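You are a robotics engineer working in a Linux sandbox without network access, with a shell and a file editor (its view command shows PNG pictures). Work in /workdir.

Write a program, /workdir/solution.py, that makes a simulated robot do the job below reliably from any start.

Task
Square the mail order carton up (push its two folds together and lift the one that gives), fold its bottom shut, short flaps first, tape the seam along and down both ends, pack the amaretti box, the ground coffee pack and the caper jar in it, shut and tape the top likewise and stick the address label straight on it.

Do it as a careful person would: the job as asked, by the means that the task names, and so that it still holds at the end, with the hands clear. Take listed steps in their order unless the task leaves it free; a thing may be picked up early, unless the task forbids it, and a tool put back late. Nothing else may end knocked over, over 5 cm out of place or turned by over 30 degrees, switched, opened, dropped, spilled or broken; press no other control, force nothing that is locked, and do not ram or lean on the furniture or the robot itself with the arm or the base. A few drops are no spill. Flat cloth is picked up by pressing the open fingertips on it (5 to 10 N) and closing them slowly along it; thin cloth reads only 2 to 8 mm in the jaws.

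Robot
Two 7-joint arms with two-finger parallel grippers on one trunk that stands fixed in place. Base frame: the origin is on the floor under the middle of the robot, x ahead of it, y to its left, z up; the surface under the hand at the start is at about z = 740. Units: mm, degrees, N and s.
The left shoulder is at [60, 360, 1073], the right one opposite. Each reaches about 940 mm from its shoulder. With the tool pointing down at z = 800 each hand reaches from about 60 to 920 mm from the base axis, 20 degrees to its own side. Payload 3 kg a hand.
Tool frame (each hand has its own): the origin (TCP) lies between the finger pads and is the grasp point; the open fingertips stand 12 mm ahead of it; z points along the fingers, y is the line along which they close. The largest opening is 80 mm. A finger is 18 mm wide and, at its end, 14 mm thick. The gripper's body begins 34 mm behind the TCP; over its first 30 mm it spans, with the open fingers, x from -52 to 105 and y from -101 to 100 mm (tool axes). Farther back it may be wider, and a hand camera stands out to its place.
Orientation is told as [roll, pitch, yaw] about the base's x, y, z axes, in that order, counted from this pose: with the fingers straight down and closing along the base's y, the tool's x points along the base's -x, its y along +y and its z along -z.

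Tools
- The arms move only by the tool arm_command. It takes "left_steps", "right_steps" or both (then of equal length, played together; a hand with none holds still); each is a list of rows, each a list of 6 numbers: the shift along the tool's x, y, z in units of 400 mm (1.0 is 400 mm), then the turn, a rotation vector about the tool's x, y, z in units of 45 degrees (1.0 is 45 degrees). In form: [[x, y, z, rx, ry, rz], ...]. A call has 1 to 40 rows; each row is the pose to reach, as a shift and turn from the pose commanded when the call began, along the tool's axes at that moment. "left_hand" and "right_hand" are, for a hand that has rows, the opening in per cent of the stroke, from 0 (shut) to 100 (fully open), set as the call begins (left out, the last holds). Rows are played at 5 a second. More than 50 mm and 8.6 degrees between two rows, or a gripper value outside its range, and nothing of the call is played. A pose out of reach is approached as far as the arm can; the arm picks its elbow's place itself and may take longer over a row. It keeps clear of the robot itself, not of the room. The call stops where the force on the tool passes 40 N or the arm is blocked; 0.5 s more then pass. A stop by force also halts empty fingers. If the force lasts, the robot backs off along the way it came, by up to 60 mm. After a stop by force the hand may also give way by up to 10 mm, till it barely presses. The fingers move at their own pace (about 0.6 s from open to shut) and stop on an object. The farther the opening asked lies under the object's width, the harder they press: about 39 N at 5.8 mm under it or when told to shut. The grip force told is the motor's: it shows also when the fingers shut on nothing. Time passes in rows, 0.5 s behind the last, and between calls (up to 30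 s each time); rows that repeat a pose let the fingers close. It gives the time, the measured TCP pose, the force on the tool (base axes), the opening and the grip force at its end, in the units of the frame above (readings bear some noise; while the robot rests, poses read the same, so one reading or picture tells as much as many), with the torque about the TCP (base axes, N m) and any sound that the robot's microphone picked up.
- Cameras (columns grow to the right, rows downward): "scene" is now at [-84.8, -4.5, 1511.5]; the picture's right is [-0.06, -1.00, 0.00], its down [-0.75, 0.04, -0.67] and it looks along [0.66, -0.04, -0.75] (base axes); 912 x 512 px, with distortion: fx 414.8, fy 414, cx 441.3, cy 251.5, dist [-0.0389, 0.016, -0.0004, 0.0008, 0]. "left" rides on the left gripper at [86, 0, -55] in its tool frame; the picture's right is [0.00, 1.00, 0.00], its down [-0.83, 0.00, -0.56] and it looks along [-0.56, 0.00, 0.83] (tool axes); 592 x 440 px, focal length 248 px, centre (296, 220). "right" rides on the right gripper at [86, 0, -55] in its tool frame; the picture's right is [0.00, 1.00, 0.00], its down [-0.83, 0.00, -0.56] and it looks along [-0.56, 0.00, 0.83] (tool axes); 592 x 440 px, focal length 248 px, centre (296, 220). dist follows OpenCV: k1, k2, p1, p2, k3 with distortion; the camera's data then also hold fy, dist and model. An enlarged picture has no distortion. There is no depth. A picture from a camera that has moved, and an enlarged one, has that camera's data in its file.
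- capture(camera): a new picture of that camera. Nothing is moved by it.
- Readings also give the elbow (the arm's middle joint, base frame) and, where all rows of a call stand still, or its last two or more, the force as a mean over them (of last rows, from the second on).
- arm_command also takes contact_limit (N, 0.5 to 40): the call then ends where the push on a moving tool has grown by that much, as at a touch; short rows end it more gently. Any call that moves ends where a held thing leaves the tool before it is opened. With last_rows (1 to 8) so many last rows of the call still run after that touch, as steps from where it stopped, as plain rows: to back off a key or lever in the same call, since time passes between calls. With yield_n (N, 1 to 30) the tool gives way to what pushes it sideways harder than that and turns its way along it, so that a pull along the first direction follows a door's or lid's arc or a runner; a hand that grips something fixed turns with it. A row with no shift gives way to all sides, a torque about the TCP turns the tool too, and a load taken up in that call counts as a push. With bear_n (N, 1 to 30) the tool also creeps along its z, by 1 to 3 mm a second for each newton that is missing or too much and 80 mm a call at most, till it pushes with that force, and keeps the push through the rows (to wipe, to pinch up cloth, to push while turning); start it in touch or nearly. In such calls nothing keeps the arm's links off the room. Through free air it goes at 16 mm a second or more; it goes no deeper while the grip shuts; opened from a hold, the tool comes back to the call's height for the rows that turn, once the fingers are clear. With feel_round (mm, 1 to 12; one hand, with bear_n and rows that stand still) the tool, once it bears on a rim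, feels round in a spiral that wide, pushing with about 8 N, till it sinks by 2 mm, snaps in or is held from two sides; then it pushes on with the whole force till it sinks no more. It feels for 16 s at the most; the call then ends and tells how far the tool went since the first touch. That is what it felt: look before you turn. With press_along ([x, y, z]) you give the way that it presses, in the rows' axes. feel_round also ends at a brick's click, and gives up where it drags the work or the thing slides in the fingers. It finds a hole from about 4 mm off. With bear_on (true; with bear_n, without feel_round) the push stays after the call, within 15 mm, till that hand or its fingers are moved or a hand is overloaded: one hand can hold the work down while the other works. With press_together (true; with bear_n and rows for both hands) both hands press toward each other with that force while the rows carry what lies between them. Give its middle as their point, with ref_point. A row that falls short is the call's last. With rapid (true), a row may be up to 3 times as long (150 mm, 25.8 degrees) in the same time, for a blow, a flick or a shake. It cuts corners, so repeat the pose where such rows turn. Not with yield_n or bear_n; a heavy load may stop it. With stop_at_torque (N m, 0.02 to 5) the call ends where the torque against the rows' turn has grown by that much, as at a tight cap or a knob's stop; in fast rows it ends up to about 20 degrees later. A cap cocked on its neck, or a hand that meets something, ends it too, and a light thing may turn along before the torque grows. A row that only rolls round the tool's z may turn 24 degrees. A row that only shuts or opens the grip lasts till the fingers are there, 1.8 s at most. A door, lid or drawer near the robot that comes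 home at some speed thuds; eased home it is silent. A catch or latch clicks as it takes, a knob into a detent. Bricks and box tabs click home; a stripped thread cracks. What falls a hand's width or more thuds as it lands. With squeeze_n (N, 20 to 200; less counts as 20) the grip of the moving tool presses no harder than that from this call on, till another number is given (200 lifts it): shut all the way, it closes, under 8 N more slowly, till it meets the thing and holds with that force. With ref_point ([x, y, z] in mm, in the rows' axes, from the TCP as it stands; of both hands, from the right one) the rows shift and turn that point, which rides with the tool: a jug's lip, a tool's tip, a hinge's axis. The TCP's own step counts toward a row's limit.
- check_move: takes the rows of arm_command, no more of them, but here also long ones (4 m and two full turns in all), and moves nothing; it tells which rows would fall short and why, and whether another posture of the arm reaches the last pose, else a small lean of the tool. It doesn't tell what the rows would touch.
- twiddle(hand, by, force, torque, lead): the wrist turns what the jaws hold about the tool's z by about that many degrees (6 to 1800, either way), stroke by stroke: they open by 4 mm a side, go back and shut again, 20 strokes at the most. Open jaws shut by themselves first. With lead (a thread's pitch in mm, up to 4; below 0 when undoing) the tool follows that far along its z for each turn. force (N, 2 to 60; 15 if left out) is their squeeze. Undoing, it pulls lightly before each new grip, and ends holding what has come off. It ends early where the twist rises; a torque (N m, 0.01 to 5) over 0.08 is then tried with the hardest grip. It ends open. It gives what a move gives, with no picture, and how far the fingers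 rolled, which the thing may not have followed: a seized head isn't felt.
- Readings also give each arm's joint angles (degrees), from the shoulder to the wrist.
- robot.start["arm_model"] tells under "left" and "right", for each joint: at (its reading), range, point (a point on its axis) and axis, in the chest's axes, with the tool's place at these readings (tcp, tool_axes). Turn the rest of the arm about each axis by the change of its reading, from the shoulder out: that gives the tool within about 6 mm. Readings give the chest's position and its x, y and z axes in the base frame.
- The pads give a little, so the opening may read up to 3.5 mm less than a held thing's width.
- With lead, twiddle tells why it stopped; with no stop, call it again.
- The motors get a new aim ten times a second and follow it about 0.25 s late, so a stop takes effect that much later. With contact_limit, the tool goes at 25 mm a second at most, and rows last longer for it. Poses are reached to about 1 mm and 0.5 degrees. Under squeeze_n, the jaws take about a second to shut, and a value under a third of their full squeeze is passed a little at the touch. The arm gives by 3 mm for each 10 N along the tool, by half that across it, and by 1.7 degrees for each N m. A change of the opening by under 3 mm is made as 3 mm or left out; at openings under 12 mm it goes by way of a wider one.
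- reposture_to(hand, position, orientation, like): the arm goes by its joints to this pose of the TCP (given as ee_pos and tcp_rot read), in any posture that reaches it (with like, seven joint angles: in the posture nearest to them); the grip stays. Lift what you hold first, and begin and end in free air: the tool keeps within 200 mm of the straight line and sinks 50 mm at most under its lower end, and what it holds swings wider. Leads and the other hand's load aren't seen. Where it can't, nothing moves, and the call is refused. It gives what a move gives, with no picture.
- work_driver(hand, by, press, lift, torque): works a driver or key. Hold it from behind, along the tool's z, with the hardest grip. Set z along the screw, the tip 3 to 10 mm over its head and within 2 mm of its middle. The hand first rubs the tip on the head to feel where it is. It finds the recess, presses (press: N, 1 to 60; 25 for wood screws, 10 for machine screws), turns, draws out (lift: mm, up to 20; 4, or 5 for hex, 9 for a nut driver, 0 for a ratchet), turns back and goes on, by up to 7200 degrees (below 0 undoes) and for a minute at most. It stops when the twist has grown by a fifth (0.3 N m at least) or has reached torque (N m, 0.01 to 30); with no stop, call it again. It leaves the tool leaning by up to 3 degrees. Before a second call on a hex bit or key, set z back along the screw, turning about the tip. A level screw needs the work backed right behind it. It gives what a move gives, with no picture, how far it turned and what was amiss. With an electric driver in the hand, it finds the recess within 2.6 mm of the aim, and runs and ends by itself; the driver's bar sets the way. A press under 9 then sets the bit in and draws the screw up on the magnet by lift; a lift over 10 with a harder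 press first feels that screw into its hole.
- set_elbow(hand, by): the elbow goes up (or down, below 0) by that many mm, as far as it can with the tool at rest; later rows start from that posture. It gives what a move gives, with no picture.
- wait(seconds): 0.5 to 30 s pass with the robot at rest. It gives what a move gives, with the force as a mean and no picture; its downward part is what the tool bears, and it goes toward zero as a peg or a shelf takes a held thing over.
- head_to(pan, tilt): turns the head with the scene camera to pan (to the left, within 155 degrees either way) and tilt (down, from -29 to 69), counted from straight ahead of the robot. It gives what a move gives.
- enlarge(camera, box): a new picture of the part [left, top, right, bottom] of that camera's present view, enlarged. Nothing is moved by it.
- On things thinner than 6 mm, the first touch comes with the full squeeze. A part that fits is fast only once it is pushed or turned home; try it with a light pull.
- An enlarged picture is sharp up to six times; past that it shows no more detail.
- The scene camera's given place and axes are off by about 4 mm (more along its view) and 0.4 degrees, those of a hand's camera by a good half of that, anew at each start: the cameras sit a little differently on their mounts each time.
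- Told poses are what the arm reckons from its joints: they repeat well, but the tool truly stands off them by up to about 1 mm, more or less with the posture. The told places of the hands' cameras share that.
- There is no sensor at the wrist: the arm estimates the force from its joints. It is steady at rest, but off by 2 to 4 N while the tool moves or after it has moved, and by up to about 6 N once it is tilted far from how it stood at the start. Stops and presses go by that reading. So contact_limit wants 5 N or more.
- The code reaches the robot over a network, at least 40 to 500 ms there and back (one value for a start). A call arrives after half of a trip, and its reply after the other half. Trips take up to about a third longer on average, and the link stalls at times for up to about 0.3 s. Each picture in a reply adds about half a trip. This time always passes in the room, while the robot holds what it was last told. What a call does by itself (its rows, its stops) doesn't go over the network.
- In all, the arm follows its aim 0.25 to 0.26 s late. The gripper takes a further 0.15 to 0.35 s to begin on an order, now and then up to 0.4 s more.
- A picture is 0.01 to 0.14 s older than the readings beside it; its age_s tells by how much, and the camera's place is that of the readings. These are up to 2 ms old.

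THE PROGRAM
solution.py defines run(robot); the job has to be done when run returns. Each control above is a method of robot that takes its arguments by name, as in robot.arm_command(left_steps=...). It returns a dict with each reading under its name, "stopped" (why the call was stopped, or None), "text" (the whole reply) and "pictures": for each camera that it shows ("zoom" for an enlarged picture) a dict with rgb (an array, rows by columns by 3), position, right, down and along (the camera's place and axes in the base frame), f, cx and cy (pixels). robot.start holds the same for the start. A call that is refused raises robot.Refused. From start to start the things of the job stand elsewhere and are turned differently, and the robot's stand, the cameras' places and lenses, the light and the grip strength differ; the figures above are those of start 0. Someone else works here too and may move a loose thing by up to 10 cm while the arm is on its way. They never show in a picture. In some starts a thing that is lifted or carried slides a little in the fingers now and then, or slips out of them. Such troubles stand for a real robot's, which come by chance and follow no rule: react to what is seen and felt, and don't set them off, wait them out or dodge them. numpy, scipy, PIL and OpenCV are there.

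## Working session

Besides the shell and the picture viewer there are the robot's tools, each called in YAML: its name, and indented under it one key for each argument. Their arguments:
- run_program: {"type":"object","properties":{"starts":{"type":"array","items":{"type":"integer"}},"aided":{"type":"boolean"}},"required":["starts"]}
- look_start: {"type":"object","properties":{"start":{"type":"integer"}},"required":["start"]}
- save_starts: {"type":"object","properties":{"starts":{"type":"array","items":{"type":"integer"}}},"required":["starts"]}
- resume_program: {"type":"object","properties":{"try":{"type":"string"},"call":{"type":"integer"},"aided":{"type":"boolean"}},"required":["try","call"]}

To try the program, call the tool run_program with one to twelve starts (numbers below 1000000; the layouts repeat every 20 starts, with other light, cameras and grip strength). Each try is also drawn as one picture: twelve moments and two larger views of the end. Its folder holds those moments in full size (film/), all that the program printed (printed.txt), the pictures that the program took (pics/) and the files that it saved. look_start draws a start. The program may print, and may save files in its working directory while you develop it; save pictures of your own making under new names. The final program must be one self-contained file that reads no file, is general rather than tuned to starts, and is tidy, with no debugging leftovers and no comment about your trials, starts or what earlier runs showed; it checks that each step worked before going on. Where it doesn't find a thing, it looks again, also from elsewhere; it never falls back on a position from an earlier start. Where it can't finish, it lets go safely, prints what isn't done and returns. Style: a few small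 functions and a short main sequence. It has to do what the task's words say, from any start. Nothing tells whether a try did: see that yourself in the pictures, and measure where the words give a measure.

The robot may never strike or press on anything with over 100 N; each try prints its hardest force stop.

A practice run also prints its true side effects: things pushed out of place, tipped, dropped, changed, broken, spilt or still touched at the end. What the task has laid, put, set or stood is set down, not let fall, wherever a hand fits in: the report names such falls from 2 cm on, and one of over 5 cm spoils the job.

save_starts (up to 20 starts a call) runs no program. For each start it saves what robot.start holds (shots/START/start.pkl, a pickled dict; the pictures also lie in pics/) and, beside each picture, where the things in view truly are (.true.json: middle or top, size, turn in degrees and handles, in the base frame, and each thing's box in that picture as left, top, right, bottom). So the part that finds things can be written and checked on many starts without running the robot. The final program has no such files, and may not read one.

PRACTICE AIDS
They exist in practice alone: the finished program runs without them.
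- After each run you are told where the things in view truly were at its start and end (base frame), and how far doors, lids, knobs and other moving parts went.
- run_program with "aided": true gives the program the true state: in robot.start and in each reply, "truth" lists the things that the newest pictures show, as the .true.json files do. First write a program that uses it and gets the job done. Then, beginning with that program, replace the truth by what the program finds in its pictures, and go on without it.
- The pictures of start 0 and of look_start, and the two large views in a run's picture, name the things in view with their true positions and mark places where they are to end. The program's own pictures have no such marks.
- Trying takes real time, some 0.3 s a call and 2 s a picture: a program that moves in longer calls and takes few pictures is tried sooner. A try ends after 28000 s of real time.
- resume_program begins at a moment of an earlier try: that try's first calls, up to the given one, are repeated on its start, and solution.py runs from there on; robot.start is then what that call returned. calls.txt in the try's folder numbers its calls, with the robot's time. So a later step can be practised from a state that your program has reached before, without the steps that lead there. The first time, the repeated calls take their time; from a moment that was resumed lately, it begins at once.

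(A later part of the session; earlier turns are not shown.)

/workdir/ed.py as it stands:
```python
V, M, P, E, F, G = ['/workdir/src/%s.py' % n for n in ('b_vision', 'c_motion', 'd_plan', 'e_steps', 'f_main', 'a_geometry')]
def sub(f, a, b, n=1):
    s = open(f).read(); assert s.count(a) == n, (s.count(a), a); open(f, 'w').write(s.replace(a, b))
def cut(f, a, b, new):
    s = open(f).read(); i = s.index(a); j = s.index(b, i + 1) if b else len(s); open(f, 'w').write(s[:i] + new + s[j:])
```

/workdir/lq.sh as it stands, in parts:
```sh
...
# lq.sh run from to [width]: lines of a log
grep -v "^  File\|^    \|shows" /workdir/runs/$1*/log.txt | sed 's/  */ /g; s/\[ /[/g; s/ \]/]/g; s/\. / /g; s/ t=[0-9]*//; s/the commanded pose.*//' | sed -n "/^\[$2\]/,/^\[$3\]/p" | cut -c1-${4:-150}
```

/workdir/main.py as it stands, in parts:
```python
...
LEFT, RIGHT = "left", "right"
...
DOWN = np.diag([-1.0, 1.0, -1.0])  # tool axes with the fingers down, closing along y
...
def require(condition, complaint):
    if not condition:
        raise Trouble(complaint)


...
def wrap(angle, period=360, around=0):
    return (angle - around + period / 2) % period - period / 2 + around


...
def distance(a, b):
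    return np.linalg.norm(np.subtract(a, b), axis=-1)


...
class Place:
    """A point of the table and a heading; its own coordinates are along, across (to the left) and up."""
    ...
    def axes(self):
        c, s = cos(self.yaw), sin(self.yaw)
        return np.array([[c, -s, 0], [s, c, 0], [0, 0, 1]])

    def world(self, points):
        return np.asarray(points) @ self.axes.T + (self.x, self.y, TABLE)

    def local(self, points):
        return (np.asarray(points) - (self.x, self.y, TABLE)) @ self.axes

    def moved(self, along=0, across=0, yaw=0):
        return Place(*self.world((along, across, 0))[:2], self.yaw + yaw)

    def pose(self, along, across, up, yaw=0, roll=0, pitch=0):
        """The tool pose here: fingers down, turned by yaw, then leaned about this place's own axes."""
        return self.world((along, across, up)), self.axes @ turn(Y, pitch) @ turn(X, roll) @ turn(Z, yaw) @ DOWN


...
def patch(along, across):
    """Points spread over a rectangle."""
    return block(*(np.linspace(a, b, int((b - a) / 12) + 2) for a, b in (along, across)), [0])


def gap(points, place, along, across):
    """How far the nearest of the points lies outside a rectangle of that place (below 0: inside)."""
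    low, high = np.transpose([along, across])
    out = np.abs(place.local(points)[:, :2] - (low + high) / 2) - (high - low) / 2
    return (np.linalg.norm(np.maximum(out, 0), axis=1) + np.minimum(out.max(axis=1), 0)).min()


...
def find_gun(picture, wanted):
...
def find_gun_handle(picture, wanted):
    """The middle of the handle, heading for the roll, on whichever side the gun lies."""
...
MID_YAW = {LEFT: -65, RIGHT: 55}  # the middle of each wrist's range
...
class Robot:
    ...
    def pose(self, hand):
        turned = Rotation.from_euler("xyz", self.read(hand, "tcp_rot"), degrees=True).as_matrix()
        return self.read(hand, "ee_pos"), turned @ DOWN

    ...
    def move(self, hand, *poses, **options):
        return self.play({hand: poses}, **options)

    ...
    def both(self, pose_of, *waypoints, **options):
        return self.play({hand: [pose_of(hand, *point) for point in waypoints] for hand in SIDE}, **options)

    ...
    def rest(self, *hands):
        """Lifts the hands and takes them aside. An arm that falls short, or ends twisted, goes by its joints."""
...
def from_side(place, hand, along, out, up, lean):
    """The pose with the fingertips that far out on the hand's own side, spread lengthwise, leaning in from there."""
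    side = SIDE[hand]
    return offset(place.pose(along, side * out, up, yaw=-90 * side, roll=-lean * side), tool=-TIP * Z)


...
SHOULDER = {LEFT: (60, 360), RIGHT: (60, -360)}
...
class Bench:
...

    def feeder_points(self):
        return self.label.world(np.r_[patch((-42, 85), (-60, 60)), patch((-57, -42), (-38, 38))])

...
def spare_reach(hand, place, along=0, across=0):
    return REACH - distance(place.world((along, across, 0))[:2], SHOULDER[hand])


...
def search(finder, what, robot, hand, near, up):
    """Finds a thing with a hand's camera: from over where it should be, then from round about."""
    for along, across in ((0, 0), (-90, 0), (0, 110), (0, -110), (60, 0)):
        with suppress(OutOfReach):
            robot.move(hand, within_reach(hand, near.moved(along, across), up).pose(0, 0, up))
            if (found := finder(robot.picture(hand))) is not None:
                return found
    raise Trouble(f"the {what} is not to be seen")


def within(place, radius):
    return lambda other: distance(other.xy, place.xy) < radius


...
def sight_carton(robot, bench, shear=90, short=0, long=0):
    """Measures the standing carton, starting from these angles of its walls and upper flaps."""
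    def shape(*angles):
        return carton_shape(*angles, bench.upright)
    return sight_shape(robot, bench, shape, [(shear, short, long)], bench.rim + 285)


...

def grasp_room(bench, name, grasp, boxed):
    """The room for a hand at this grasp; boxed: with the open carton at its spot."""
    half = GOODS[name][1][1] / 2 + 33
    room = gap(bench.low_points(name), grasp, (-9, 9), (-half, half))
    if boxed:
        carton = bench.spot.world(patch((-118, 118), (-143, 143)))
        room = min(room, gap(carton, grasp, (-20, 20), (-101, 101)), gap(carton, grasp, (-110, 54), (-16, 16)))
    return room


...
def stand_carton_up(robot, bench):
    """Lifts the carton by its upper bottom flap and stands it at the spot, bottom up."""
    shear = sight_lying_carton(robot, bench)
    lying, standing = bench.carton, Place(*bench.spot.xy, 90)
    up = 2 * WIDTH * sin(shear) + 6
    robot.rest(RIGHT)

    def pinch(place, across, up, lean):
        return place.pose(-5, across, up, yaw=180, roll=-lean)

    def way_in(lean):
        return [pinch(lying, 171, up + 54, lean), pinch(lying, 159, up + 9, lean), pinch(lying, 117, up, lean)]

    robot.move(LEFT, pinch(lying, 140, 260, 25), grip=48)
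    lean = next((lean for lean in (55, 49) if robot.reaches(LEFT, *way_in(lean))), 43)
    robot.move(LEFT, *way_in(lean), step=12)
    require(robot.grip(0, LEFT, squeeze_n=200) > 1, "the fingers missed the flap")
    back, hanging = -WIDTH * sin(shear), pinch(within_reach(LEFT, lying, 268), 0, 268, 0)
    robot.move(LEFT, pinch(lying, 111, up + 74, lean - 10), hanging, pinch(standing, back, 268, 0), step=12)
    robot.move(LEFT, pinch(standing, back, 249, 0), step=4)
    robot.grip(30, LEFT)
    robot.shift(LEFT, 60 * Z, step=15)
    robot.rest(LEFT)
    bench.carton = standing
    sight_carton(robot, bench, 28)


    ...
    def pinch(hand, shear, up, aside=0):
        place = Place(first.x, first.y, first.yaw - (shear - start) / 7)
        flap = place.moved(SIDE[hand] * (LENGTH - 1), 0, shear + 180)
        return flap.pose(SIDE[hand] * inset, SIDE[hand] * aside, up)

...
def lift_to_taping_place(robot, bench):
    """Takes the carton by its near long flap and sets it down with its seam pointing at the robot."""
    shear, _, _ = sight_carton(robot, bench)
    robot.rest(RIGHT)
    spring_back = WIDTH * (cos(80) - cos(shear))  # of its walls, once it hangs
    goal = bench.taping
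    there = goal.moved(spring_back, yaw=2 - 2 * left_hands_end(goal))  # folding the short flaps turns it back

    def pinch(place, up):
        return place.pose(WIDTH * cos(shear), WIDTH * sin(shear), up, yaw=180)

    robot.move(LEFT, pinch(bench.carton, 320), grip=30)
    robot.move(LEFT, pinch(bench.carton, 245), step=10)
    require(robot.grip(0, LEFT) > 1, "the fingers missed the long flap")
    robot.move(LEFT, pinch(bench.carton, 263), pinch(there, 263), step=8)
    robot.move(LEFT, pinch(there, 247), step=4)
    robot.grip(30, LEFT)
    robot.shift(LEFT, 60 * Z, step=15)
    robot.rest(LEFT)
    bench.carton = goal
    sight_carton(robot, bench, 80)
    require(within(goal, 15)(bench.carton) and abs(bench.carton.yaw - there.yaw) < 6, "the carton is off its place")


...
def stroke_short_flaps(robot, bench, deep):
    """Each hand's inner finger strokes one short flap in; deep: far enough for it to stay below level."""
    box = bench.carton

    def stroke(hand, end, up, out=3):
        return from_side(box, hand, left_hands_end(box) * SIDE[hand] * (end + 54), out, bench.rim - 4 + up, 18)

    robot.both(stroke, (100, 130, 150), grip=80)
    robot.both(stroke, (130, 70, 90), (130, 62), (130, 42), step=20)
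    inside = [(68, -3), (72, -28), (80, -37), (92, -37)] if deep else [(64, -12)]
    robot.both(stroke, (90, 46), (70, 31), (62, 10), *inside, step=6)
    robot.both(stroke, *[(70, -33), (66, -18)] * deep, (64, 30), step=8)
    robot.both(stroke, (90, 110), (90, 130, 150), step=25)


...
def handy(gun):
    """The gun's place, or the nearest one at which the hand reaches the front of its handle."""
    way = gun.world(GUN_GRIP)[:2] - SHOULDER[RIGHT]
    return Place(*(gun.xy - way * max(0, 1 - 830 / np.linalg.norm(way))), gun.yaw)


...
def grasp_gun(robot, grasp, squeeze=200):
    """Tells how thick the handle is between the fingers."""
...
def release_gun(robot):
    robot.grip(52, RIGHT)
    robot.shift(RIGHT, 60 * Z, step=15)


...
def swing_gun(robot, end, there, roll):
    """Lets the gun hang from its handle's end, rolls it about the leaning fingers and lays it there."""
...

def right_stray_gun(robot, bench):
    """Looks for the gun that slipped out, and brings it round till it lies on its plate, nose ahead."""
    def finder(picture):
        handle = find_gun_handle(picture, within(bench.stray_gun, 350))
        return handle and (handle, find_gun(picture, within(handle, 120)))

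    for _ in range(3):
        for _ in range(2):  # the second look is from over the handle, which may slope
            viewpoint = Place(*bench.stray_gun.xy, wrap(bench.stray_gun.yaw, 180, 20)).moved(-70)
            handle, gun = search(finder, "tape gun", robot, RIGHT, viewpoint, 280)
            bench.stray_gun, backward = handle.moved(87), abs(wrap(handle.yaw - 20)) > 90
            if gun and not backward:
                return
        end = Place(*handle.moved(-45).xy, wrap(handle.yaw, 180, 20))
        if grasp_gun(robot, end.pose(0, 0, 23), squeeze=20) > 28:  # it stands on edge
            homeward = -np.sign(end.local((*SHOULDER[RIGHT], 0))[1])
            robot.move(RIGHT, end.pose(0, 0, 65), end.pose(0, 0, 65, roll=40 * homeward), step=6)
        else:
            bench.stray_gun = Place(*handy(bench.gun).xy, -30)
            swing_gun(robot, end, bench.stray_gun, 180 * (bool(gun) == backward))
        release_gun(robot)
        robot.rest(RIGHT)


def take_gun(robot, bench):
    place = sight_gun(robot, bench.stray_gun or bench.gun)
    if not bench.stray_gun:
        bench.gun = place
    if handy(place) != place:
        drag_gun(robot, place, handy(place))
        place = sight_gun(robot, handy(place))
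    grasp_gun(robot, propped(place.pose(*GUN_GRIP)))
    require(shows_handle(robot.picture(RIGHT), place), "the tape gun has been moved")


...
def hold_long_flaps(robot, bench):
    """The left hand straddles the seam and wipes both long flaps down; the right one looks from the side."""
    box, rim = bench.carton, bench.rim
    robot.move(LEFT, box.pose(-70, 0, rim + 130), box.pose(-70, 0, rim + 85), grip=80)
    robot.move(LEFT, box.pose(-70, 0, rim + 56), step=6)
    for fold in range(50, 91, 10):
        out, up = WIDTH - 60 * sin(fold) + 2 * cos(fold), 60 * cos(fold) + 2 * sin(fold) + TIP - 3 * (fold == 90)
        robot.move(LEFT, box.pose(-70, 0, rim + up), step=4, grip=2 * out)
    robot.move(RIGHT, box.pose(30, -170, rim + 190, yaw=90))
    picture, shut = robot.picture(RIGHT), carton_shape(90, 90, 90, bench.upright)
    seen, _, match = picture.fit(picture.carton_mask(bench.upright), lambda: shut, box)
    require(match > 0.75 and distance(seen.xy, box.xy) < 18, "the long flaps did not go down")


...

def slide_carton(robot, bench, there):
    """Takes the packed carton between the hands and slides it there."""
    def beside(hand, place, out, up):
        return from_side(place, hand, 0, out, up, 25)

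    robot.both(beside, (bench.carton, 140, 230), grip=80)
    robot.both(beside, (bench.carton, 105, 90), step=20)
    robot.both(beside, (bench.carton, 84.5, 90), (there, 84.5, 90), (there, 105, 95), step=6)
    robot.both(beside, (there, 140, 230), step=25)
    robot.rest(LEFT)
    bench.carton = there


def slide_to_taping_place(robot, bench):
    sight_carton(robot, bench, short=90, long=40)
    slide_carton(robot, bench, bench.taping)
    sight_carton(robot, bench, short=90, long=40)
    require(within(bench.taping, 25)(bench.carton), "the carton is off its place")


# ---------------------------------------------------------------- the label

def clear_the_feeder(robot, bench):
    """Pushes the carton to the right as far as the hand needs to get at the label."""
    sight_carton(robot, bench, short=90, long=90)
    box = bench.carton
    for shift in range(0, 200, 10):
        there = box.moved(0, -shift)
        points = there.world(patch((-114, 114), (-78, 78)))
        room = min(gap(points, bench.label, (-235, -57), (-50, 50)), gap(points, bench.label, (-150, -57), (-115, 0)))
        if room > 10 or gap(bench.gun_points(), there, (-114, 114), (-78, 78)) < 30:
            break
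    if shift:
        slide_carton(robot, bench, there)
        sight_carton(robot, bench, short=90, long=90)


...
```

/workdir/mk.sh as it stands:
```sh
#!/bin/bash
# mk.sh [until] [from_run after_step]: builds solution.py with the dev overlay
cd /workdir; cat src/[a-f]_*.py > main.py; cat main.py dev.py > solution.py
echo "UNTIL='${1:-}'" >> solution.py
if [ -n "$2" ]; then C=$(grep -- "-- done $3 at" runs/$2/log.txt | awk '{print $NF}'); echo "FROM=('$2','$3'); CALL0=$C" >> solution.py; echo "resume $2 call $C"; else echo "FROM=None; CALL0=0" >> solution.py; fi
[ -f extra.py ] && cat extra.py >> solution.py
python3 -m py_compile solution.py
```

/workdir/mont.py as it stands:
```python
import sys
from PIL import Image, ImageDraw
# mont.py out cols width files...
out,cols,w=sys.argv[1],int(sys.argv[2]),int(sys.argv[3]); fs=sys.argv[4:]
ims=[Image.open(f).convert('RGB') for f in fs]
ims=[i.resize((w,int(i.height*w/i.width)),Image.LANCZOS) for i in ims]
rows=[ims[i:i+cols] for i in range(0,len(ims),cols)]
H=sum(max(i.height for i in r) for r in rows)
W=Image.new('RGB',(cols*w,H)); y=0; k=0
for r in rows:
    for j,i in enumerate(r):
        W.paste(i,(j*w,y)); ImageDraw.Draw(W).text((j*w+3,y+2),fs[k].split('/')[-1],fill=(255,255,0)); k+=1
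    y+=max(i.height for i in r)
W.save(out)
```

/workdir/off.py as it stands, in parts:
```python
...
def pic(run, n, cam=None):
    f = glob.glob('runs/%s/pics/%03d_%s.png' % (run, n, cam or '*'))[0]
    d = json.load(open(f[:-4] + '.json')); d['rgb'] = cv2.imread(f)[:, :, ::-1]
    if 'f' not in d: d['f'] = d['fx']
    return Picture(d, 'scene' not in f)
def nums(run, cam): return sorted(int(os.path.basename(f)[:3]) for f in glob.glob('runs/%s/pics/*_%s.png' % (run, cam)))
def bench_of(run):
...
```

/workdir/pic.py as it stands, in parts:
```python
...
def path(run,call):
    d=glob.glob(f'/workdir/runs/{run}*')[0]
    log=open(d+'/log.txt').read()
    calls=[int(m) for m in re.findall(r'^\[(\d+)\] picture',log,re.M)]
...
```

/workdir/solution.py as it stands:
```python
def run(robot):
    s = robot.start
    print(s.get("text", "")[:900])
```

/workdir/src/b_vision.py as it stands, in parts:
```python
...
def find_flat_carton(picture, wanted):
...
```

```bash
cd /workdir; python3 - <<'E'
from ed import *
sub(E,"robot.move(LEFT, pinch(standing, back, 249, 0), step=4)","robot.move(LEFT, pinch(standing, back, 249, 0), step=4, contact_limit=8)")
sub(E,"""    robot.move(LEFT, pinch(bench.carton, 320), grip=30)
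    robot.move(LEFT, pinch(bench.carton, 245), step=10)
""","""    robot.move(LEFT, pinch(bench.carton, 320), pinch(bench.carton, 290), grip=30)
    require(not robot.move(LEFT, pinch(bench.carton, 245), step=5, contact_limit=8), "a finger met the edge of a flap")
""")
sub(E,"robot.move(LEFT, pinch(there, 247), step=4)","robot.move(LEFT, pinch(there, 247), step=4, contact_limit=8)")
sub(E,"distance(seen.xy, box.xy) < 18","distance(seen.xy, box.xy) < 15")
sub(P,'''def grasp_room(bench, name, grasp, boxed):''','''def body_room(points, grasp):
    """The room that tall things at these points leave for the hand's body and its camera."""
    return min(gap(points, grasp, (-20, 20), (-101, 101)), gap(points, grasp, (-110, 54), (-16, 16)))


def grasp_room(bench, name, grasp, boxed):''')
sub(P,'''    if boxed:
        carton = bench.spot.world(patch((-118, 118), (-143, 143)))
        room = min(room, gap(carton, grasp, (-20, 20), (-101, 101)), gap(carton, grasp, (-110, 54), (-16, 16)))
    return room
''','''    return min(room, body_room(bench.spot.world(patch((-118, 118), (-143, 143))), grasp)) if boxed else room
''')
sub(P,'''    def feeder_points(self):''','''    def carton_points(self):
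        return self.carton.world(patch((-114, 114), (-78, 78)))

    def feeder_points(self):''')
cut(E,"def right_stray_gun(robot, bench):","def take_gun(robot, bench):",'''def pull_gun_clear(robot, bench, handle):
    """Drags the gun away from the carton, by that part of its handle where the hand has most room."""
    def room(grasp):
        wrist = 160 - abs(wrap(grasp.yaw - MID_YAW[RIGHT]))
        return min(body_room(bench.carton_points(), grasp), spare_reach(RIGHT, grasp) + 25, wrist)

    grasp = max((handle.moved(along, yaw=yaw) for along in range(-45, 46, 10) for yaw in (0, 180)), key=room)
    require(room(grasp) > 0, "the tape gun lies too close to the carton")
    grasp_gun(robot, grasp.pose(0, 0, 26), squeeze=20)
    robot.shift(RIGHT, (-40, -130, 0), step=8)
    bench.stray_gun = Place(*bench.stray_gun.xy + (-40, -130), handle.yaw)


def sight_stray_gun(robot, bench):
    """Gives the handle's place and tells if the gun lies on its plate."""
    def finder(picture):
        handle = find_gun_handle(picture, within(bench.stray_gun, 350))
        return handle and (handle, find_gun(picture, within(handle, 120)) is not None)

    for _ in range(2):  # the second look is from over the handle, which may slope
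        viewpoint = Place(*bench.stray_gun.xy, wrap(bench.stray_gun.yaw, 180, 20)).moved(-70)
        handle, on_plate = search(finder, "tape gun", robot, RIGHT, viewpoint, 280)
        bench.stray_gun = handle.moved(87)
    return handle, on_plate


def right_stray_gun(robot, bench):
    """Brings the gun that slipped out round till it lies free and on its plate, nose ahead."""
    for _ in range(4):
        handle, on_plate = sight_stray_gun(robot, bench)
        end, backward = Place(*handle.moved(-45).xy, wrap(handle.yaw, 180, 20)), abs(wrap(handle.yaw - 20)) > 90
        if min(body_room(bench.carton_points(), grasp) for grasp in (end, handle.moved(45))) < 15:
            pull_gun_clear(robot, bench, handle)
        elif on_plate and not backward:
            return
        elif grasp_gun(robot, end.pose(0, 0, 23), squeeze=20) > 28:  # it stands on edge
            homeward = -np.sign(end.local((*SHOULDER[RIGHT], 0))[1])
            robot.move(RIGHT, end.pose(0, 0, 65), end.pose(0, 0, 65, roll=40 * homeward), step=6)
        else:
            bench.stray_gun = Place(*handy(bench.gun).xy, -30)
            swing_gun(robot, end, bench.stray_gun, 180 * (on_plate == backward))
        release_gun(robot)
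        robot.rest(RIGHT)


''')
cut(E,"def slide_carton(robot, bench, there):","# ---------------------------------------------------------------- the label",'''def slide_carton(robot, bench, there):
    """Takes the packed carton between the hands and slides it sideways."""
    def beside(hand, place, out, up):
        return from_side(place, hand, 0, out, up, 25)

    robot.both(beside, (bench.carton, 140, 230), grip=80)
    robot.both(beside, (bench.carton, 105, 90), step=20)
    robot.both(beside, (bench.carton, 86.5, 90), (there, 86.5, 90), (there, 105, 95), step=6)
    robot.both(beside, (there, 140, 230), step=25)
    robot.rest(LEFT)
    bench.carton = there


def push_carton(robot, bench, by):
    """Pushes the packed carton lengthwise by its end."""
    def behind(out, up):
        return from_side(bench.carton.moved(yaw=-90 * np.sign(by)), RIGHT, 0, out, up, 12)

    robot.move(RIGHT, behind(142, 230), grip=80)
    robot.move(RIGHT, behind(142, 100), step=15)
    robot.move(RIGHT, behind(122 - abs(by), 100), behind(142 - abs(by), 100), step=6)
    robot.shift(RIGHT, 130 * Z, step=25)
    bench.carton = bench.carton.moved(by)


def slide_to_taping_place(robot, bench):
    sight_carton(robot, bench, short=90, long=40)
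    along = bench.taping.local(bench.carton.world(0 * Z))[0]
    slide_carton(robot, bench, bench.taping.moved(along))
    if abs(along) > 12:
        push_carton(robot, bench, -along)
    sight_carton(robot, bench, short=90, long=40)
    require(within(bench.taping, 25)(bench.carton), "the carton is off its place")


''')
sub(E,'''    box = bench.carton
    for shift in range(0, 200, 10):
        there = box.moved(0, -shift)
        points = there.world(patch((-114, 114), (-78, 78)))
''','''    for shift in range(0, 200, 10):
        there = bench.carton.moved(0, -shift)
        points = bench.carton_points() - shift * there.axes[:, 1]
''')
E
./mk.sh; awk 'length>120' main.py; python3 - <<'E'
import sys; sys.path.insert(0,'/workdir')
from off import *
for run,ns,c in (('090_start102',(176,178,182),Place(621,-175,18)),('090_start117',(415,417,421),Place(523,-205,24))):
    for n in ns:
        p=pic(run,n,'right'); h=find_gun_handle(p,lambda q:True); g=find_gun(p,lambda q:True)
        if h is None: print(run,n,None,g); continue
        pts=c.world(patch((-114,114),(-78,78)))
        room=lambda g:min(body_room(pts,g),spare_reach(RIGHT,g)+25,160-abs(wrap(g.yaw-55)))
        best=max((h.moved(a,yaw=y) for a in range(-45,46,10) for y in (0,180)),key=room)
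        print(run,n,np.round([h.x,h.y,h.yaw]),g is not None,'crowd',[round(body_room(pts,q)) for q in (h.moved(-45),h.moved(45))],'best',np.round([best.x,best.y,best.yaw]),round(room(best)))
E
```

```text
090_start102 176 None None
090_start102 178 [ 818. -500.    2.] True crowd [177, 203] best [ 773. -501.    2.] 73
090_start102 182 None None
090_start117 415 None None
090_start117 417 [ 567. -629.   31.] True crowd [236, 219] best [ 528. -652.   31.] 136
090_start117 421 None None
```

```bash
cd /workdir; python3 - <<'E'
from off import *
for run,ns,c in (('090_start102',(194,196,206),Place(621,-175,18)),('090_start117',(432,434,444),Place(523,-205,24))):
    for n in ns:
        p=pic(run,n,'right'); h=find_gun_handle(p,lambda q:True); g=find_gun(p,lambda q:True)
        if h is None: print(run,n,None,g); continue
        pts=c.world(patch((-114,114),(-78,78)))
        room=lambda g:min(body_room(pts,g),spare_reach(RIGHT,g)+25,160-abs(wrap(g.yaw-55)))
        best=max((h.moved(a,yaw=y) for a in range(-45,46,10) for y in (0,180)),key=room)
        print(run,n,np.round([h.x,h.y,h.yaw]),g is not None,'crowd',[round(body_room(pts,q)) for q in (h.moved(-45),h.moved(45))],'best',np.round([best.x,best.y,best.yaw]),round(room(best)))
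E
python3 mont.py v/m.png 2 592 runs/090_start102/pics/196_right.png runs/090_start117/pics/434_right.png; cat tslip.py | head -30
```

```text
090_start102 194 [ 708. -329.  -43.] False crowd [-15, 31] best [ 741. -359.  137.] 71
090_start102 196 [ 715. -320.  -44.] True crowd [-14, 24] best [ 748. -351.  136.] 70
090_start102 206 [ 714. -321.  -44.] True crowd [-16, 25] best [ 747. -352.  136.] 71
090_start117 432 [ 616. -335.  -41.] False crowd [-15, 14] best [ 650. -365.  139.] 62
090_start117 434 [ 620. -331.  -41.] True crowd [-19, 11] best [ 654. -361.  139.] 61
090_start117 444 [ 619. -332.  -40.] True crowd [-19, 11] best [ 653. -361.  140.] 61
import sys,re,json,os,glob
for f in sorted(glob.glob(sys.argv[1]+'/log.txt')):
    d=os.path.dirname(f); L=open(f).read().split('\n')
    T=json.load(open(d+'/truth.json')) if os.path.exists(d+'/truth.json') else {}
    for i,l in enumerate(L):
        if 'left the tool' in l and 'TROUBLE' in l:
            m=next(m for k in L[i::-1] if (m:=re.match(r'\[(\d+)\] (\w+):\d+ t=(\d+) (\w) p(\[.*?\])',k)))
            n=int(m[1]); o=''
            for name in ['red tape gun','amaretti box','ground coffee pack','caper jar']:
                a=[T[k][name] for k in T if int(k)<n and name in T[k]]; b=[T[k][name] for k in T if int(k)>n and name in T[k]]
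                if a and b and max(abs(x-y) for x,y in zip(a[-1]['centre'],b[0]['centre']))>2: o+=' %s %s y%d -> %s y%d tilt %d'%(name[:6],a[-1]['centre'],a[-1]['yaw'],b[0]['centre'],b[0]['yaw'],b[0]['tilt'])
            print(d[5:],n,m[2],m[4],re.sub(' +',' ',m[5]),o)
```

View /workdir/v/m.png

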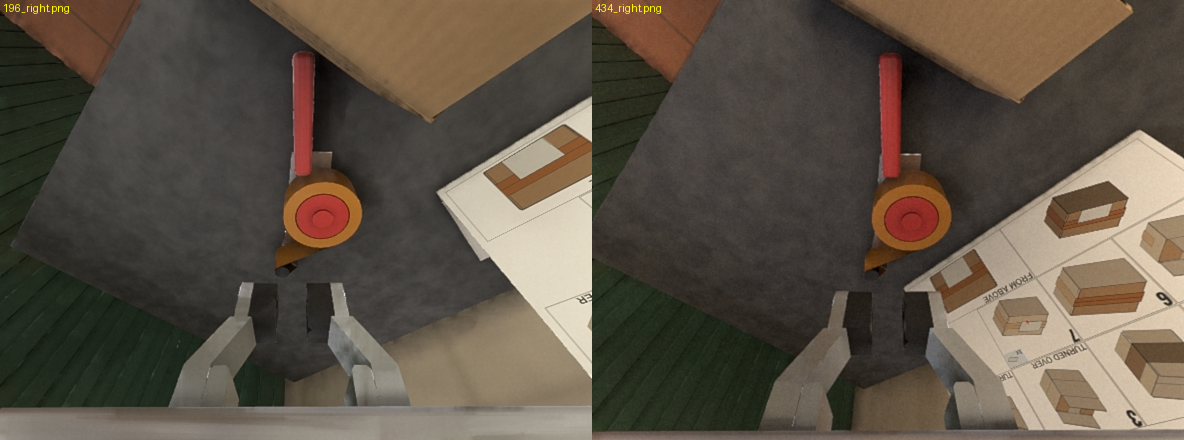

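```bash
cd /workdir; cat >> off.py <<'E'
def fake(run, step, call, **kw):
    """writes the pickle and log line that a dev resume needs"""
    import pickle
    b = bench_of(run); p = pic(run, [n for n in nums(run, 'scene') if n][0], 'scene')
    r = [n for n in nums(run, 'right') if n]
    a, c = [c for c in (find_flat_carton(pic(run, n, 'right'), within(b.carton, 200)) for n in r[:4]) if c][:2]
    ce = {LEFT: np.zeros(3), RIGHT: np.r_[a.xy - c.xy, 0] / 2 @ DOWN}
    for k, v in kw.items(): setattr(b, k, v)
    U = lambda v: (v.x, v.y, v.yaw) if isinstance(v, Place) else {k: U(x) for k, x in v.items()} if isinstance(v, dict) else v
    pickle.dump({'camera_error': ce, **{k: U(v) for k, v in vars(b).items()}}, open('runs/%s/after_%s.pkl' % (run, step), 'wb'))
    open('runs/%s/log.txt' % run, 'w').write('-- done %s at call %d\n' % (step, call)); print(ce, b.gun)
E
python3 - <<'E'
from off import *
fake('090_start102','fold_long_bottom_flaps',155,carton=Place(621,-175,18),stray_gun=Place(700,-370,0))
E
./mk.sh tape_bottom 090_start102 fold_long_bottom_flaps
```

```text
{'left': array([0., 0., 0.]), 'right': array([ 2.37387085, -3.56777191,  0.        ])} Place(x=np.float64(903.9287719726562), y=np.float64(-476.0684814453125), yaw=np.float64(3.5999999999999943))
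resume 090_start102 call 155
```

resume_program:
  try: "090_start102"
  call: 155
  aided: true

```text
start 102: the program ran to its end; ended at 645 s after 109 calls; force stops 0; side effects: none; picture: runs/093_start102/film.png
truly, at the start (base frame, mm): mail order carton middle [697.0, -173.0, 742.0], turned -109.0 degrees; amaretti box middle [608.0, 103.0, 765.0], turned 94.0 degrees; mail order carton inside top [650.0, -157.0, 818.0], turned -109.0 degrees; ground coffee pack middle [705.0, 99.0, 762.0], turned -86.0 degrees; caper jar middle [637.0, 291.0, 770.0], turned 78.0 degrees; address label middle [803.0, 166.0, 815.0], turned -92.0 degrees; mail order carton back bottom flap middle [560.0, -286.0, 751.0], turned to 0.0 degrees (shut 90.0, open 0.0); mail order carton right bottom flap middle [553.0, -320.0, 744.0], turned to -0.0 degrees (shut 90.0, open 0.0); mail order carton front bottom flap middle [608.0, -143.0, 742.0], turned to 0.0 degrees (shut 90.0, open 0.0); mail order carton back wall middle [649.0, -315.0, 751.0], turned to 178.0 degrees (shut 90.0, open 0.0); label feeder middle [829.0, 165.0, 777.0], turned -92.0 degrees; mail order carton left bottom flap middle [623.0, -111.0, 748.0], turned to 0.0 degrees (shut 90.0, open 0.0); mail order carton left wall middle [708.0, -140.0, 748.0], turned to 2.0 degrees (shut 90.0, open 0.0); mail order carton back top flap middle [738.0, -345.0, 751.0], turned to 0.0 degrees (shut 90.0, open 0.0); mail order carton front top flap middle [786.0, -203.0, 742.0], turned to 0.0 degrees (shut 90.0, open 0.0); mail order carton left top flap middle [793.0, -168.0, 748.0], turned to 0.0 degrees (shut 90.0, open 0.0)
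truly, at the end (base frame, mm): mail order carton middle [598.0, -118.0, 871.0], turned -165.0 degrees; amaretti box middle [759.0, 340.0, 765.0], turned 180.0 degrees; mail order carton inside top [618.0, -193.0, 921.0], turned -165.0 degrees; ground coffee pack middle [608.0, 160.0, 762.0], turned 0.0 degrees; caper jar middle [637.0, 291.0, 770.0], turned 78.0 degrees; address label middle [803.0, 166.0, 815.0], turned -92.0 degrees; mail order carton back bottom flap middle [623.0, -239.0, 950.0], turned to 53.3 degrees (shut 90.0, open 0.0); mail order carton right bottom flap middle [544.0, -214.0, 923.0], turned to 90.1 degrees (shut 90.0, open 0.0); mail order carton right wall middle [506.0, -222.0, 871.0], turned to 87.4 degrees (shut 90.0, open 0.0); mail order carton back wall middle [631.0, -269.0, 871.0], turned to 92.6 degrees (shut 90.0, open 0.0); red tape gun middle [694.0, -435.0, 769.0], turned -84.0 degrees
truly, parts that move: mail order carton back bottom flap turns from 90 (shut) to 0 (open) degrees: 0 at the start, -19.1 to 90.4 on the way, 53.3 at the end; mail order carton right bottom flap turns from 90 (shut) to 0 (open) degrees: -0 at the start, -0.6 to 171.1 on the way, 90.1 at the end; mail order carton front bottom flap turns from 90 (shut) to 0 (open) degrees: 0 at the start, -2.2 to 90.4 on the way, 53.2 at the end; mail order carton back wall turns from 90 (shut) to 0 (open) degrees: 178 at the start, 45 to 178 on the way, 92.6 at the end; mail order carton left bottom flap turns from 90 (shut) to 0 (open) degrees: 0 at the start, -0.4 to 172 on the way, 91.5 at the end; mail order carton left wall turns from 90 (shut) to 0 (open) degrees: 2 at the start, 2 to 135 on the way, 87.4 at the end; mail order carton back top flap turns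 from 90 (shut) to 0 (open) degrees: 0 at the start, -1 to 2 on the way, -0.1 at the end; mail order carton front top flap turns from 90 (shut) to 0 (open) degrees: 0 at the start, 0 to 3.1 on the way, 1.3 at the end
tape_bottom: the arm was stopped: stopped in row 12 (right hand): the held thing left the tool; the commanded pose is now the measured one
tape_bottom: the tape gun is not to be seen
tape_bottom: the tape gun is not to be seen
tape_bottom: the tape gun is not to be seen
FAILED in tape_bottom call 263 GivenUp()
clock 644.9 real 271 s
```

```bash
cd /workdir; cat runs/093_start102/log.txt | grep -v " rest:" | sed 's/  */ /g; s/\[ /[/g; s/ \]/]/g; s/\. / /g; s/\.\]/]/g; s/ t=[0-9]*//; s/the commanded pose.*//' | cut -c1-190 | head -90
```

```text
== tape_bottom
[156] search:583 r p[631 -370.5 1019.5] r[0 0 0] F[0.4 -0.2 -0.2] T[-4 -8 0] o12.0 g0 e1376 
[157] picture right bbf=53 btf=1 bw=92 fbf=53 lbf=91 lw=87 rbf=90 rtf=1 rw=87 C[616.5 -198.5 871] yaw 15.8 
 shows tape 0.38 (63)
 shows tape 0.00 (0)
 saw tape gun (714.6 -321.2 -43.3) False err -77.4 42.8 -0.3 match 0.00
[158] search:583 r p[728.3 -333.3 1018.7] r[0 0 -44] F[2.5 -0.3 -0.5] T[-2 10 -2] o12.0 g0 e1327 
[159] picture right bbf=53 btf=1 bw=92 fbf=53 ftf=0 lbf=91 ltf=-1 lw=87 rbf=90 
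 shows tape 0.30 (50)
 shows tape 0.00 (0)
 saw tape gun (718.4 -319.5 -44.3) False err -73.6 44.5 -1.3 match 0.00
[160] grasp_gun:1105 r p[750.9 -351.8 825.3] r[0 0 135] F[0.2 1 1.2] T[-14 -17 3] o57.7 g0 e1221 
[161] grasp_gun:1106 r p[751.3 -352 765.8] r[0 0 135] F[0.2 1.2 -0.2] T[-5 -19 -2] o57.7 g0 e1187 
[162] grasp_gun:1107 r p[751.3 -352.3 765.6] r[0 0 136] F[0.1 0.8 -0.2] T[-7 -30 -6] o22.1 g21 e1187 
[163] pull_gun_clear:1143 r p[710.6 -481.8 765] r[0 0 135] F[0.4 -0.3 0.1] T[8 8 -7] o22.1 g21 e1210 
[164] release_gun:1113 r p[711.1 -481.6 765.6] r[0 0 135] F[0.3 -0.5 0.3] T[8 -11 2] o52.0 g0 e1210 
[165] release_gun:1114 r p[710.1 -482.1 825.4] r[0 0 135] F[0.6 0.3 -0.7] T[-1 -14 -6] o52.0 g0 e1245 
[167] rest-REPOSTURE:499 r p[450.2 -560.3 1100] r[0 0 0] F[2 1 -0.1] T[-12 3 4] o52.0 g0 e1393 [3 -23 -27 136 -12 65 -18] 
[168] search:583 r p[690.4 -459.7 1019.3] r[0 0 -44] F[0.8 -0.7 1.6] T[11 -4 4] o52.0 g0 e1345 
[169] picture right bbf=53 btf=1 bw=92 fbf=53 ftf=0 lbf=91 ltf=-1 lw=87 rbf=90 
 shows tape 0.29 (48)
 shows tape 0.00 (0)
 saw tape gun (677.6 -449.6 -45.5) False err -72.4 47.4 -0.5 match 0.00
[170] search:583 r p[688.8 -460.3 1019.6] r[0 0 -45] F[1.6 -0.6 -0.5] T[3 1 -2] o52.0 g0 e1347 
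[171] picture right bbf=53 btf=1 bw=92 fbf=53 ftf=0 lbf=91 ltf=-1 lw=87 rbf=90 
 shows tape 0.30 (50)
 shows tape 0.00 (0)
 saw tape gun (678.1 -450.0 -45.7) False err -71.9 47.0 -0.7 match 0.00
[172] grasp_gun:1105 r p[645.4 -416.1 823.1] r[0 0 -45] F[1.8 -0.1 0.6] T[3 1 10] o58.0 g0 e1306 
[173] grasp_gun:1106 r p[645 -415.9 763.2] r[0 0 -45] F[0.6 -0.2 0.2] T[3 -14 6] o58.0 g0 e1274 
[174] grasp_gun:1107 r p[644.9 -415.6 763.1] r[0 0 -45] F[-1.3 0.3 3.4] T[-23 0 -19] o22.1 g17 e1274 
[175] swing_gun:1129 r p[825.7 -448 1069.5] r[0 0 -30] F[1.5 0.2 -4.3] T[-4 19 6] o22.1 g17 e1208 
[176] swing_gun:1130 r p[825.1 -448.9 1069.1] r[0 30 150] F[0.1 0.4 -3.4] T[19 13 -11] o22.1 g17 e1314 
[177] swing_gun:1131 r p[670.6 -358.4 927.3] r[0 30 150] F[0.7 1.5 0.2] T[13 -30 -14] o22.1 g16 e1354 
[178] swing_gun:1131 r p[780.1 -421.3 769] r[0 30 150] F[0.3 0.8 2.2] T[-7 -8 -15] o22.1 g16 e1212 
[179] release_gun:1113 r p[779.7 -421.6 768.6] r[0 30 150] F[0.8 0.2 1.9] T[-2 -4 -10] o52.0 g0 e1210 
[180] release_gun:1114 r p[780 -421.6 829] r[0 30 150] F[1.7 0.2 1] T[8 7 -21] o52.0 g0 e1250 
[182] search:583 r p[826 -437.8 1020.2] r[0 0 -30] F[1.1 -1.2 -0.3] T[14 -9 -11] o52.0 g0 e1220 
[183] picture right bbf=53 btf=0 bw=92 fbf=53 lbf=91 ltf=-1 lw=87 rbf=90 I[618.0, -193.0, 921.0] -165.0 
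 shows tape 0.13 (22)
 shows tape 0.00 (0)
 saw tape gun (839.2 -442.5 -29.8) False err -65.8 64.5 1.2 match 0.00
[184] search:583 r p[825.6 -445.5 1019.9] r[0 0 -30] F[0.7 2 1] T[-29 -8 0] o52.0 g0 e1220 
[185] picture right bbf=53 btf=0 bw=92 fbf=53 lbf=91 ltf=-1 lw=87 rbf=90 I[618.0, -193.0, 921.0] -165.0 
 shows tape 0.13 (21)
 shows tape 0.00 (0)
 saw tape gun (837.0 -443.7 -29.8) False err -69.0 61.3 1.2 match 0.00
[186] grasp_gun:1105 r p[796.7 -418.3 822.2] r[0 0 -30] F[1.1 -0.4 0.3] T[18 -4 -5] o58.0 g0 e1201 
[187] grasp_gun:1106 r p[798 -422 763.6] r[0 0 -30] F[1.4 0.4 -0.9] T[-7 -6 5] o58.0 g0 e1165 
[188] grasp_gun:1107 r p[797.8 -421.9 763.3] r[0 0 -30] F[0.5 1.2 0.6] T[-20 -10 6] o22.1 g17 e1166 
[189] swing_gun:1129 r p[825.7 -449.7 1070.9] r[0 0 -30] F[1.8 0.4 -2.8] T[12 -6 -21] o22.1 g17 e1211 
[190] swing_gun:1130 r p[825.8 -450 1070.5] r[0 30 150] F[1.1 1.1 -3.4] T[-2 17 -24] o22.1 g17 e1306 
[191] swing_gun:1131 r p[670.4 -361.1 926.8] r[0 31 150] F[-1.4 2.1 1.4] T[-30 -24 -13] o22.1 g17 e1350 
[192] swing_gun:1131 r p[782 -424.8 769.1] r[0 30 150] F[-0.2 1.2 0.1] T[-20 4 -24] o22.1 g18 e1202 
[193] release_gun:1113 r p[782 -424.8 769.4] r[0 30 150] F[0.3 1.1 0.4] T[-4 -3 -12] o52.0 g0 e1202 
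[194] release_gun:1114 r p[781.3 -424.5 829.3] r[0 30 150] F[1.1 0.4 0.3] T[5 3 -22] o52.0 g0 e1240 
[196] rest-REPOSTURE:499 r p[450.1 -560.5 1099.8] r[0 0 0] F[0.9 0.7 -0.8] T[4 -10 -5] o52.0 g0 e1392 [3 -23 -27 136 -11 65 -18] 
[197] search:583 r p[827.2 -437.9 1020.2] r[0 0 -30] F[1.3 -0.6 -0.5] T[3 -12 -11] o52.0 g0 e1219 
[198] picture right bbf=53 btf=0 bw=92 fbf=53 lbf=91 ltf=-1 lw=87 rbf=90 I[618.0, -193.0, 921.0] -165.0 
 shows tape 0.32 (53)
 shows tape 0.00 (0)
 saw tape gun (840.0 -465.1 -31.0) False err -82.0 28.9 0.0 match 0.00
[199] search:583 r p[822.8 -469.2 1019.7] r[0 0 -31] F[-0.2 0.7 -0.2] T[-12 -19 -5] o52.0 g0 e1220 
[200] picture right bbf=53 btf=0 bw=92 fbf=53 lbf=91 ltf=-1 lw=87 rbf=90 I[618.0, -193.0, 921.0] -165.0 
 shows tape 0.32 (53)
 shows tape 0.00 (0)
 saw tape gun (840.5 -464.1 -31.3) False err -81.5 29.9 -0.3 match 0.00
[201] grasp_gun:1105 r p[802.1 -440.7 822.2] r[0 0 -31] F[1.6 0.8 -0.5] T[-3 7 2] o58.0 g0 e1190 
[202] grasp_gun:1106 r p[801.7 -440.3 762.7] r[0 0 -31] F[1 0.5 0.4] T[-11 3 1] o58.0 g0 e1155 
[203] grasp_gun:1107 r p[801.7 -440.4 762.4] r[0 0 -32] F[1.7 -0.9 -0.3] T[-12 3 -7] o22.1 g17 e1154 
[204] swing_gun:1129 r p[825.4 -449.5 1069.1] r[0 0 -30] F[0.9 -0.8 -4.1] T[2 13 -4] o22.1 g17 e1206 
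[205] swing_gun:1130 r p[827 -449.6 1070.2] r[-25 -17 27] F[2.2 0.8 0.7] T[3 -12 -26] o4.2 g0 e1311 
!! TROUBLE <run_path>.Trouble: the arm was stopped: stopped in row 12 (right hand): the held thing left the tool; 
[206] picture scene bbf=53 bw=92 fbf=53 lbf=91 ltf=-1 lw=87 rbf=90 rw=87 C[614.5 -193.5 871] yaw 14.7 
[207] let_go:506 l p[450.3 420.1 1101.1] r[0 0 0] F[-0.2 -0.4 1.1] T[3 -6 12] o56.2 g0 e1386 
[208] let_go:507 l p[450 419.9 1161.2] r[0 0 0] F[-0.9 -0.3 1.7] T[-1 -20 3] o56.2 g0 e1383 
[209] let_go:506 r p[827 -449.6 1070.1] r[-25 -17 27] F[2 0.9 0.3] T[0 -5 -24] o12.0 g0 e1311 
[210] let_go:507 r p[807.6 -438.6 1123.4] r[-25 -17 27] F[1 0.6 0.1] T[2 -11 -19] o12.0 g0 e1334 
[213] search:583 r p[826.9 -440.3 1021.4] r[0 0 -30] F[1.5 -0.7 -0.3] T[15 -2 1] o12.0 g0 e1220 
[214] picture right bbf=53 bw=92 fbf=53 lbf=91 ltf=-1 lw=87 rbf=90 rw=87 C[614.5 -193.5 871] yaw 14.7 
[215] search:583 r p[764.2 -396.5 1021.2] r[0 0 -30] F[0.8 1 -0.5] T[-8 -15 -1] o12.0 g0 e1299 
[216] picture right bbf=53 btf=0 bw=92 fbf=53 lbf=91 ltf=-1 lw=87 rbf=90 rtf=1 rw=87 C[614.5 -193.5 871] yaw 14.7 
 shows tape 0.01 (2)
 shows tape 0.00 (0)
[217] search:583 r p[831.1 -348.2 1021] r[0 0 -30] F[1.8 0.1 -0.2] T[0 0 12] o12.0 g0 e1219 
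[218] picture right bbf=53 bw=92 fbf=53 ftf=1 lbf=91 ltf=-1 lw=87 rbf=90 rw=87 C[614.5 -193.5 871] yaw 14.7 
[219] search:583 r p[789 -535.3 1019.5] r[0 0 -30] F[1.4 -1.1 -0.3] T[-1 -6 -1] o12.0 g0 e1253 
[220] picture right bbf=53 bw=92 fbf=53 lbf=91 ltf=-1 lw=87 rbf=90 rw=87 C[614.5 -193.5 871] yaw 14.7 
[221] search:583 r p[824.4 -462.9 1020] r[0 0 -30] F[2 0.2 0.8] T[-7 4 -6] o12.0 g0 e1219 
[222] picture right bbf=53 bw=92 fbf=53 lbf=91 ltf=-1 lw=87 rbf=90 rw=87 C[614.5 -193.5 871] yaw 14.7 
```

```bash
cd /workdir; python3 - <<'E'
from ed import *
sub(E,"find_gun(picture, within(handle, 120))","find_gun(picture, within(handle, 190))")
sub(P,"((0, 0), (-90, 0), (0, 110), (0, -110), (60, 0)):","((0, 0), (-90, 0), (0, 110), (0, -110), (60, 0), (-190, 0)):")
E
./mk.sh tape_bottom 090_start102 fold_long_bottom_flaps
```

```text
resume 090_start102 call 155
```

resume_program:
  try: "090_start102"
  call: 155
  aided: true

```text
start 102: the program ran to its end; ended at 622 s after 114 calls; force stops 0; side effects: none; picture: runs/094_start102/film.png
truly, at the start (base frame, mm): mail order carton middle [697.0, -173.0, 742.0], turned -109.0 degrees; amaretti box middle [608.0, 103.0, 765.0], turned 94.0 degrees; mail order carton inside top [650.0, -157.0, 818.0], turned -109.0 degrees; ground coffee pack middle [705.0, 99.0, 762.0], turned -86.0 degrees; caper jar middle [637.0, 291.0, 770.0], turned 78.0 degrees; address label middle [803.0, 166.0, 815.0], turned -92.0 degrees; mail order carton back bottom flap middle [560.0, -286.0, 751.0], turned to 0.0 degrees (shut 90.0, open 0.0); mail order carton right bottom flap middle [553.0, -320.0, 744.0], turned to -0.0 degrees (shut 90.0, open 0.0); mail order carton front bottom flap middle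 [608.0, -143.0, 742.0], turned to 0.0 degrees (shut 90.0, open 0.0); mail order carton back wall middle [649.0, -315.0, 751.0], turned to 178.0 degrees (shut 90.0, open 0.0); label feeder middle [829.0, 165.0, 777.0], turned -92.0 degrees; mail order carton left bottom flap middle [623.0, -111.0, 748.0], turned to 0.0 degrees (shut 90.0, open 0.0); mail order carton left wall middle [708.0, -140.0, 748.0], turned to 2.0 degrees (shut 90.0, open 0.0); mail order carton back top flap middle [738.0, -345.0, 751.0], turned to 0.0 degrees (shut 90.0, open 0.0); mail order carton front top flap middle [786.0, -203.0, 742.0], turned to 0.0 degrees (shut 90.0, open 0.0); mail order carton left top flap middle [793.0, -168.0, 748.0], turned to 0.0 degrees (shut 90.0, open 0.0)
truly, at the end (base frame, mm): mail order carton middle [597.0, -121.0, 871.0], turned -162.0 degrees; amaretti box middle [759.0, 340.0, 765.0], turned 180.0 degrees; mail order carton inside top [620.0, -194.0, 921.0], turned -162.0 degrees; ground coffee pack middle [608.0, 160.0, 762.0], turned 0.0 degrees; caper jar middle [637.0, 291.0, 770.0], turned 78.0 degrees; address label middle [803.0, 166.0, 815.0], turned -92.0 degrees; mail order carton left bottom flap middle [687.0, -171.0, 922.0], turned to 91.4 degrees (shut 90.0, open 0.0); mail order carton front bottom flap middle [609.0, -158.0, 927.0], turned to 90.3 degrees (shut 90.0, open 0.0); mail order carton back bottom flap middle [626.0, -233.0, 927.0], turned to 90.1 degrees (shut 90.0, open 0.0); mail order carton left wall middle [724.0, -161.0, 871.0], turned to 87.5 degrees (shut 90.0, open 0.0); mail order carton right bottom flap middle [548.0, -220.0, 923.0], turned to 90.0 degrees (shut 90.0, open 0.0); mail order carton back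 wall middle [638.0, -269.0, 871.0], turned to 92.5 degrees (shut 90.0, open 0.0); mail order carton left top flap middle [725.0, -161.0, 782.0], turned to -1.3 degrees (shut 90.0, open 0.0); mail order carton right wall middle [511.0, -230.0, 871.0], turned to 87.5 degrees (shut 90.0, open 0.0); mail order carton front top flap middle [597.0, -122.0, 778.0], turned to 1.7 degrees (shut 90.0, open 0.0); mail order carton right top flap middle [512.0, -230.0, 782.0], turned to 1.0 degrees (shut 90.0, open 0.0)
truly, parts that move: mail order carton back bottom flap turns from 90 (shut) to 0 (open) degrees: 0 at the start, 0 to 90.2 on the way, 90.1 at the end; mail order carton right bottom flap turns from 90 (shut) to 0 (open) degrees: -0 at the start, -0 to 90.1 on the way, 90 at the end; mail order carton front bottom flap turns from 90 (shut) to 0 (open) degrees: 0 at the start, 0 to 90.3 on the way, 90.3 at the end; mail order carton back wall turns from 90 (shut) to 0 (open) degrees: 178 at the start, 92.5 to 178 on the way, 92.5 at the end; mail order carton left bottom flap turns from 90 (shut) to 0 (open) degrees: 0 at the start, 0 to 91.5 on the way, 91.4 at the end; mail order carton left wall turns from 90 (shut) to 0 (open) degrees: 2 at the start, 2 to 87.5 on the way, 87.5 at the end; mail order carton back top flap turns from 90 (shut) to 0 (open) degrees: 0 at the start, 0 to 2 on the way, 2 at the end; mail order carton front top flap turns from 90 (shut) to 0 (open) degrees: 0 at the start, 0 to 1.7 on the way, 1.7 at the end
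reached tape_bottom call 269
clock 621.3 real 367 s
```

```bash
cd /workdir; grep -v " rest:\| search:\|shows\|push \|picture" runs/094_start102/log.txt | sed 's/  */ /g; s/\[ /[/g; s/ \]/]/g; s/\. / /g; s/\.\]/]/g; s/ t=[0-9]*//' | cut -c1-150 | sed -n '10,14p;24,34p'; ./mk.sh
```

```text
[167] rest-REPOSTURE:499 r p[450.2 -560.2 1100.3] r[0 0 0] F[0.5 1.2 1.1] T[-14 -12 -11] o52.0 g0 e1393 [3 -23 -28 135 -11 66 -18] 
 saw tape gun (678.4 -449.2 -46.3) True err -71.6 47.8 -1.3 match 0.71
 saw tape gun (678.3 -448.8 -46.2) True err -71.7 48.2 -1.2 match 0.70
 saw carton (616.2 -198.0 15.9) [87.2 93.3 53.9] match 0.98
[175] hold_long_flaps:1221 l p[548.1 -218.7 1015.1] r[0 0 16] F[-0.1 0.6 3.6] T[-34 -4 6] o80.1 g0 e1225 
[186] grasp_gun:1105 r p[709.7 -480.4 829.1] r[0 -18 -45] F[1.8 0.8 1.4] T[-7 -3 -19] o58.0 g0 e1285 
[187] grasp_gun:1106 r p[708.7 -480.7 768.7] r[0 -18 -45] F[1.9 -0.8 2.9] T[16 6 -2] o58.0 g0 e1249 
[188] grasp_gun:1107 r p[708.6 -479.9 768.3] r[0 -18 -45] F[0.8 0.7 1.6] T[22 -5 -10] o22.1 g43 e1250 
[190] using_gun:1206 r p[708.7 -479.7 837.8] r[0 -18 -45] F[1.3 0.6 -3.7] T[12 27 -14] o22.1 g44 e1291 
[191] run_tape:1278 r p[783.6 -150.7 1133.4] r[1 71 -74] F[-0.2 -0.4 -5.9] T[-3 -11 -14] o22.1 g44 e1194 
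[192] run_tape:1279 r p[783 -150.2 1059.7] r[0 72 -74] F[-1 -1.7 -6.9] T[7 -18 -12] o22.1 g43 e1182 
[193] run_tape:1280 r p[775.1 -152.5 1060.2] r[0 72 -74] F[-1 0 -6.2] T[0 -18 -18] o22.1 g43 e1194 
[194] run_tape:1280 r p[773.3 -152.7 1060.1] r[0 72 -74] F[-1.2 0 -5.9] T[-10 -25 -5] o22.1 g44 e1196 
[195] run_tape:1280 r p[772.4 -153.5 1059.6] r[0 72 -74] F[-1.4 -0.6 -5.2] T[-14 -29 -20] o22.1 g43 e1197 
[196] run_tape:1280 r p[770.8 -154.2 1060.4] r[0 72 -74] F[-1 -0.3 -5.4] T[-11 -30 -21] o22.1 g43 e1199 
[197] run_tape:1280 r p[769.1 -154.3 1059.5] r[0 72 -74] F[-0.9 -0.6 -5.2] T[-7 -20 -18] o22.1 g43 e1202 
```

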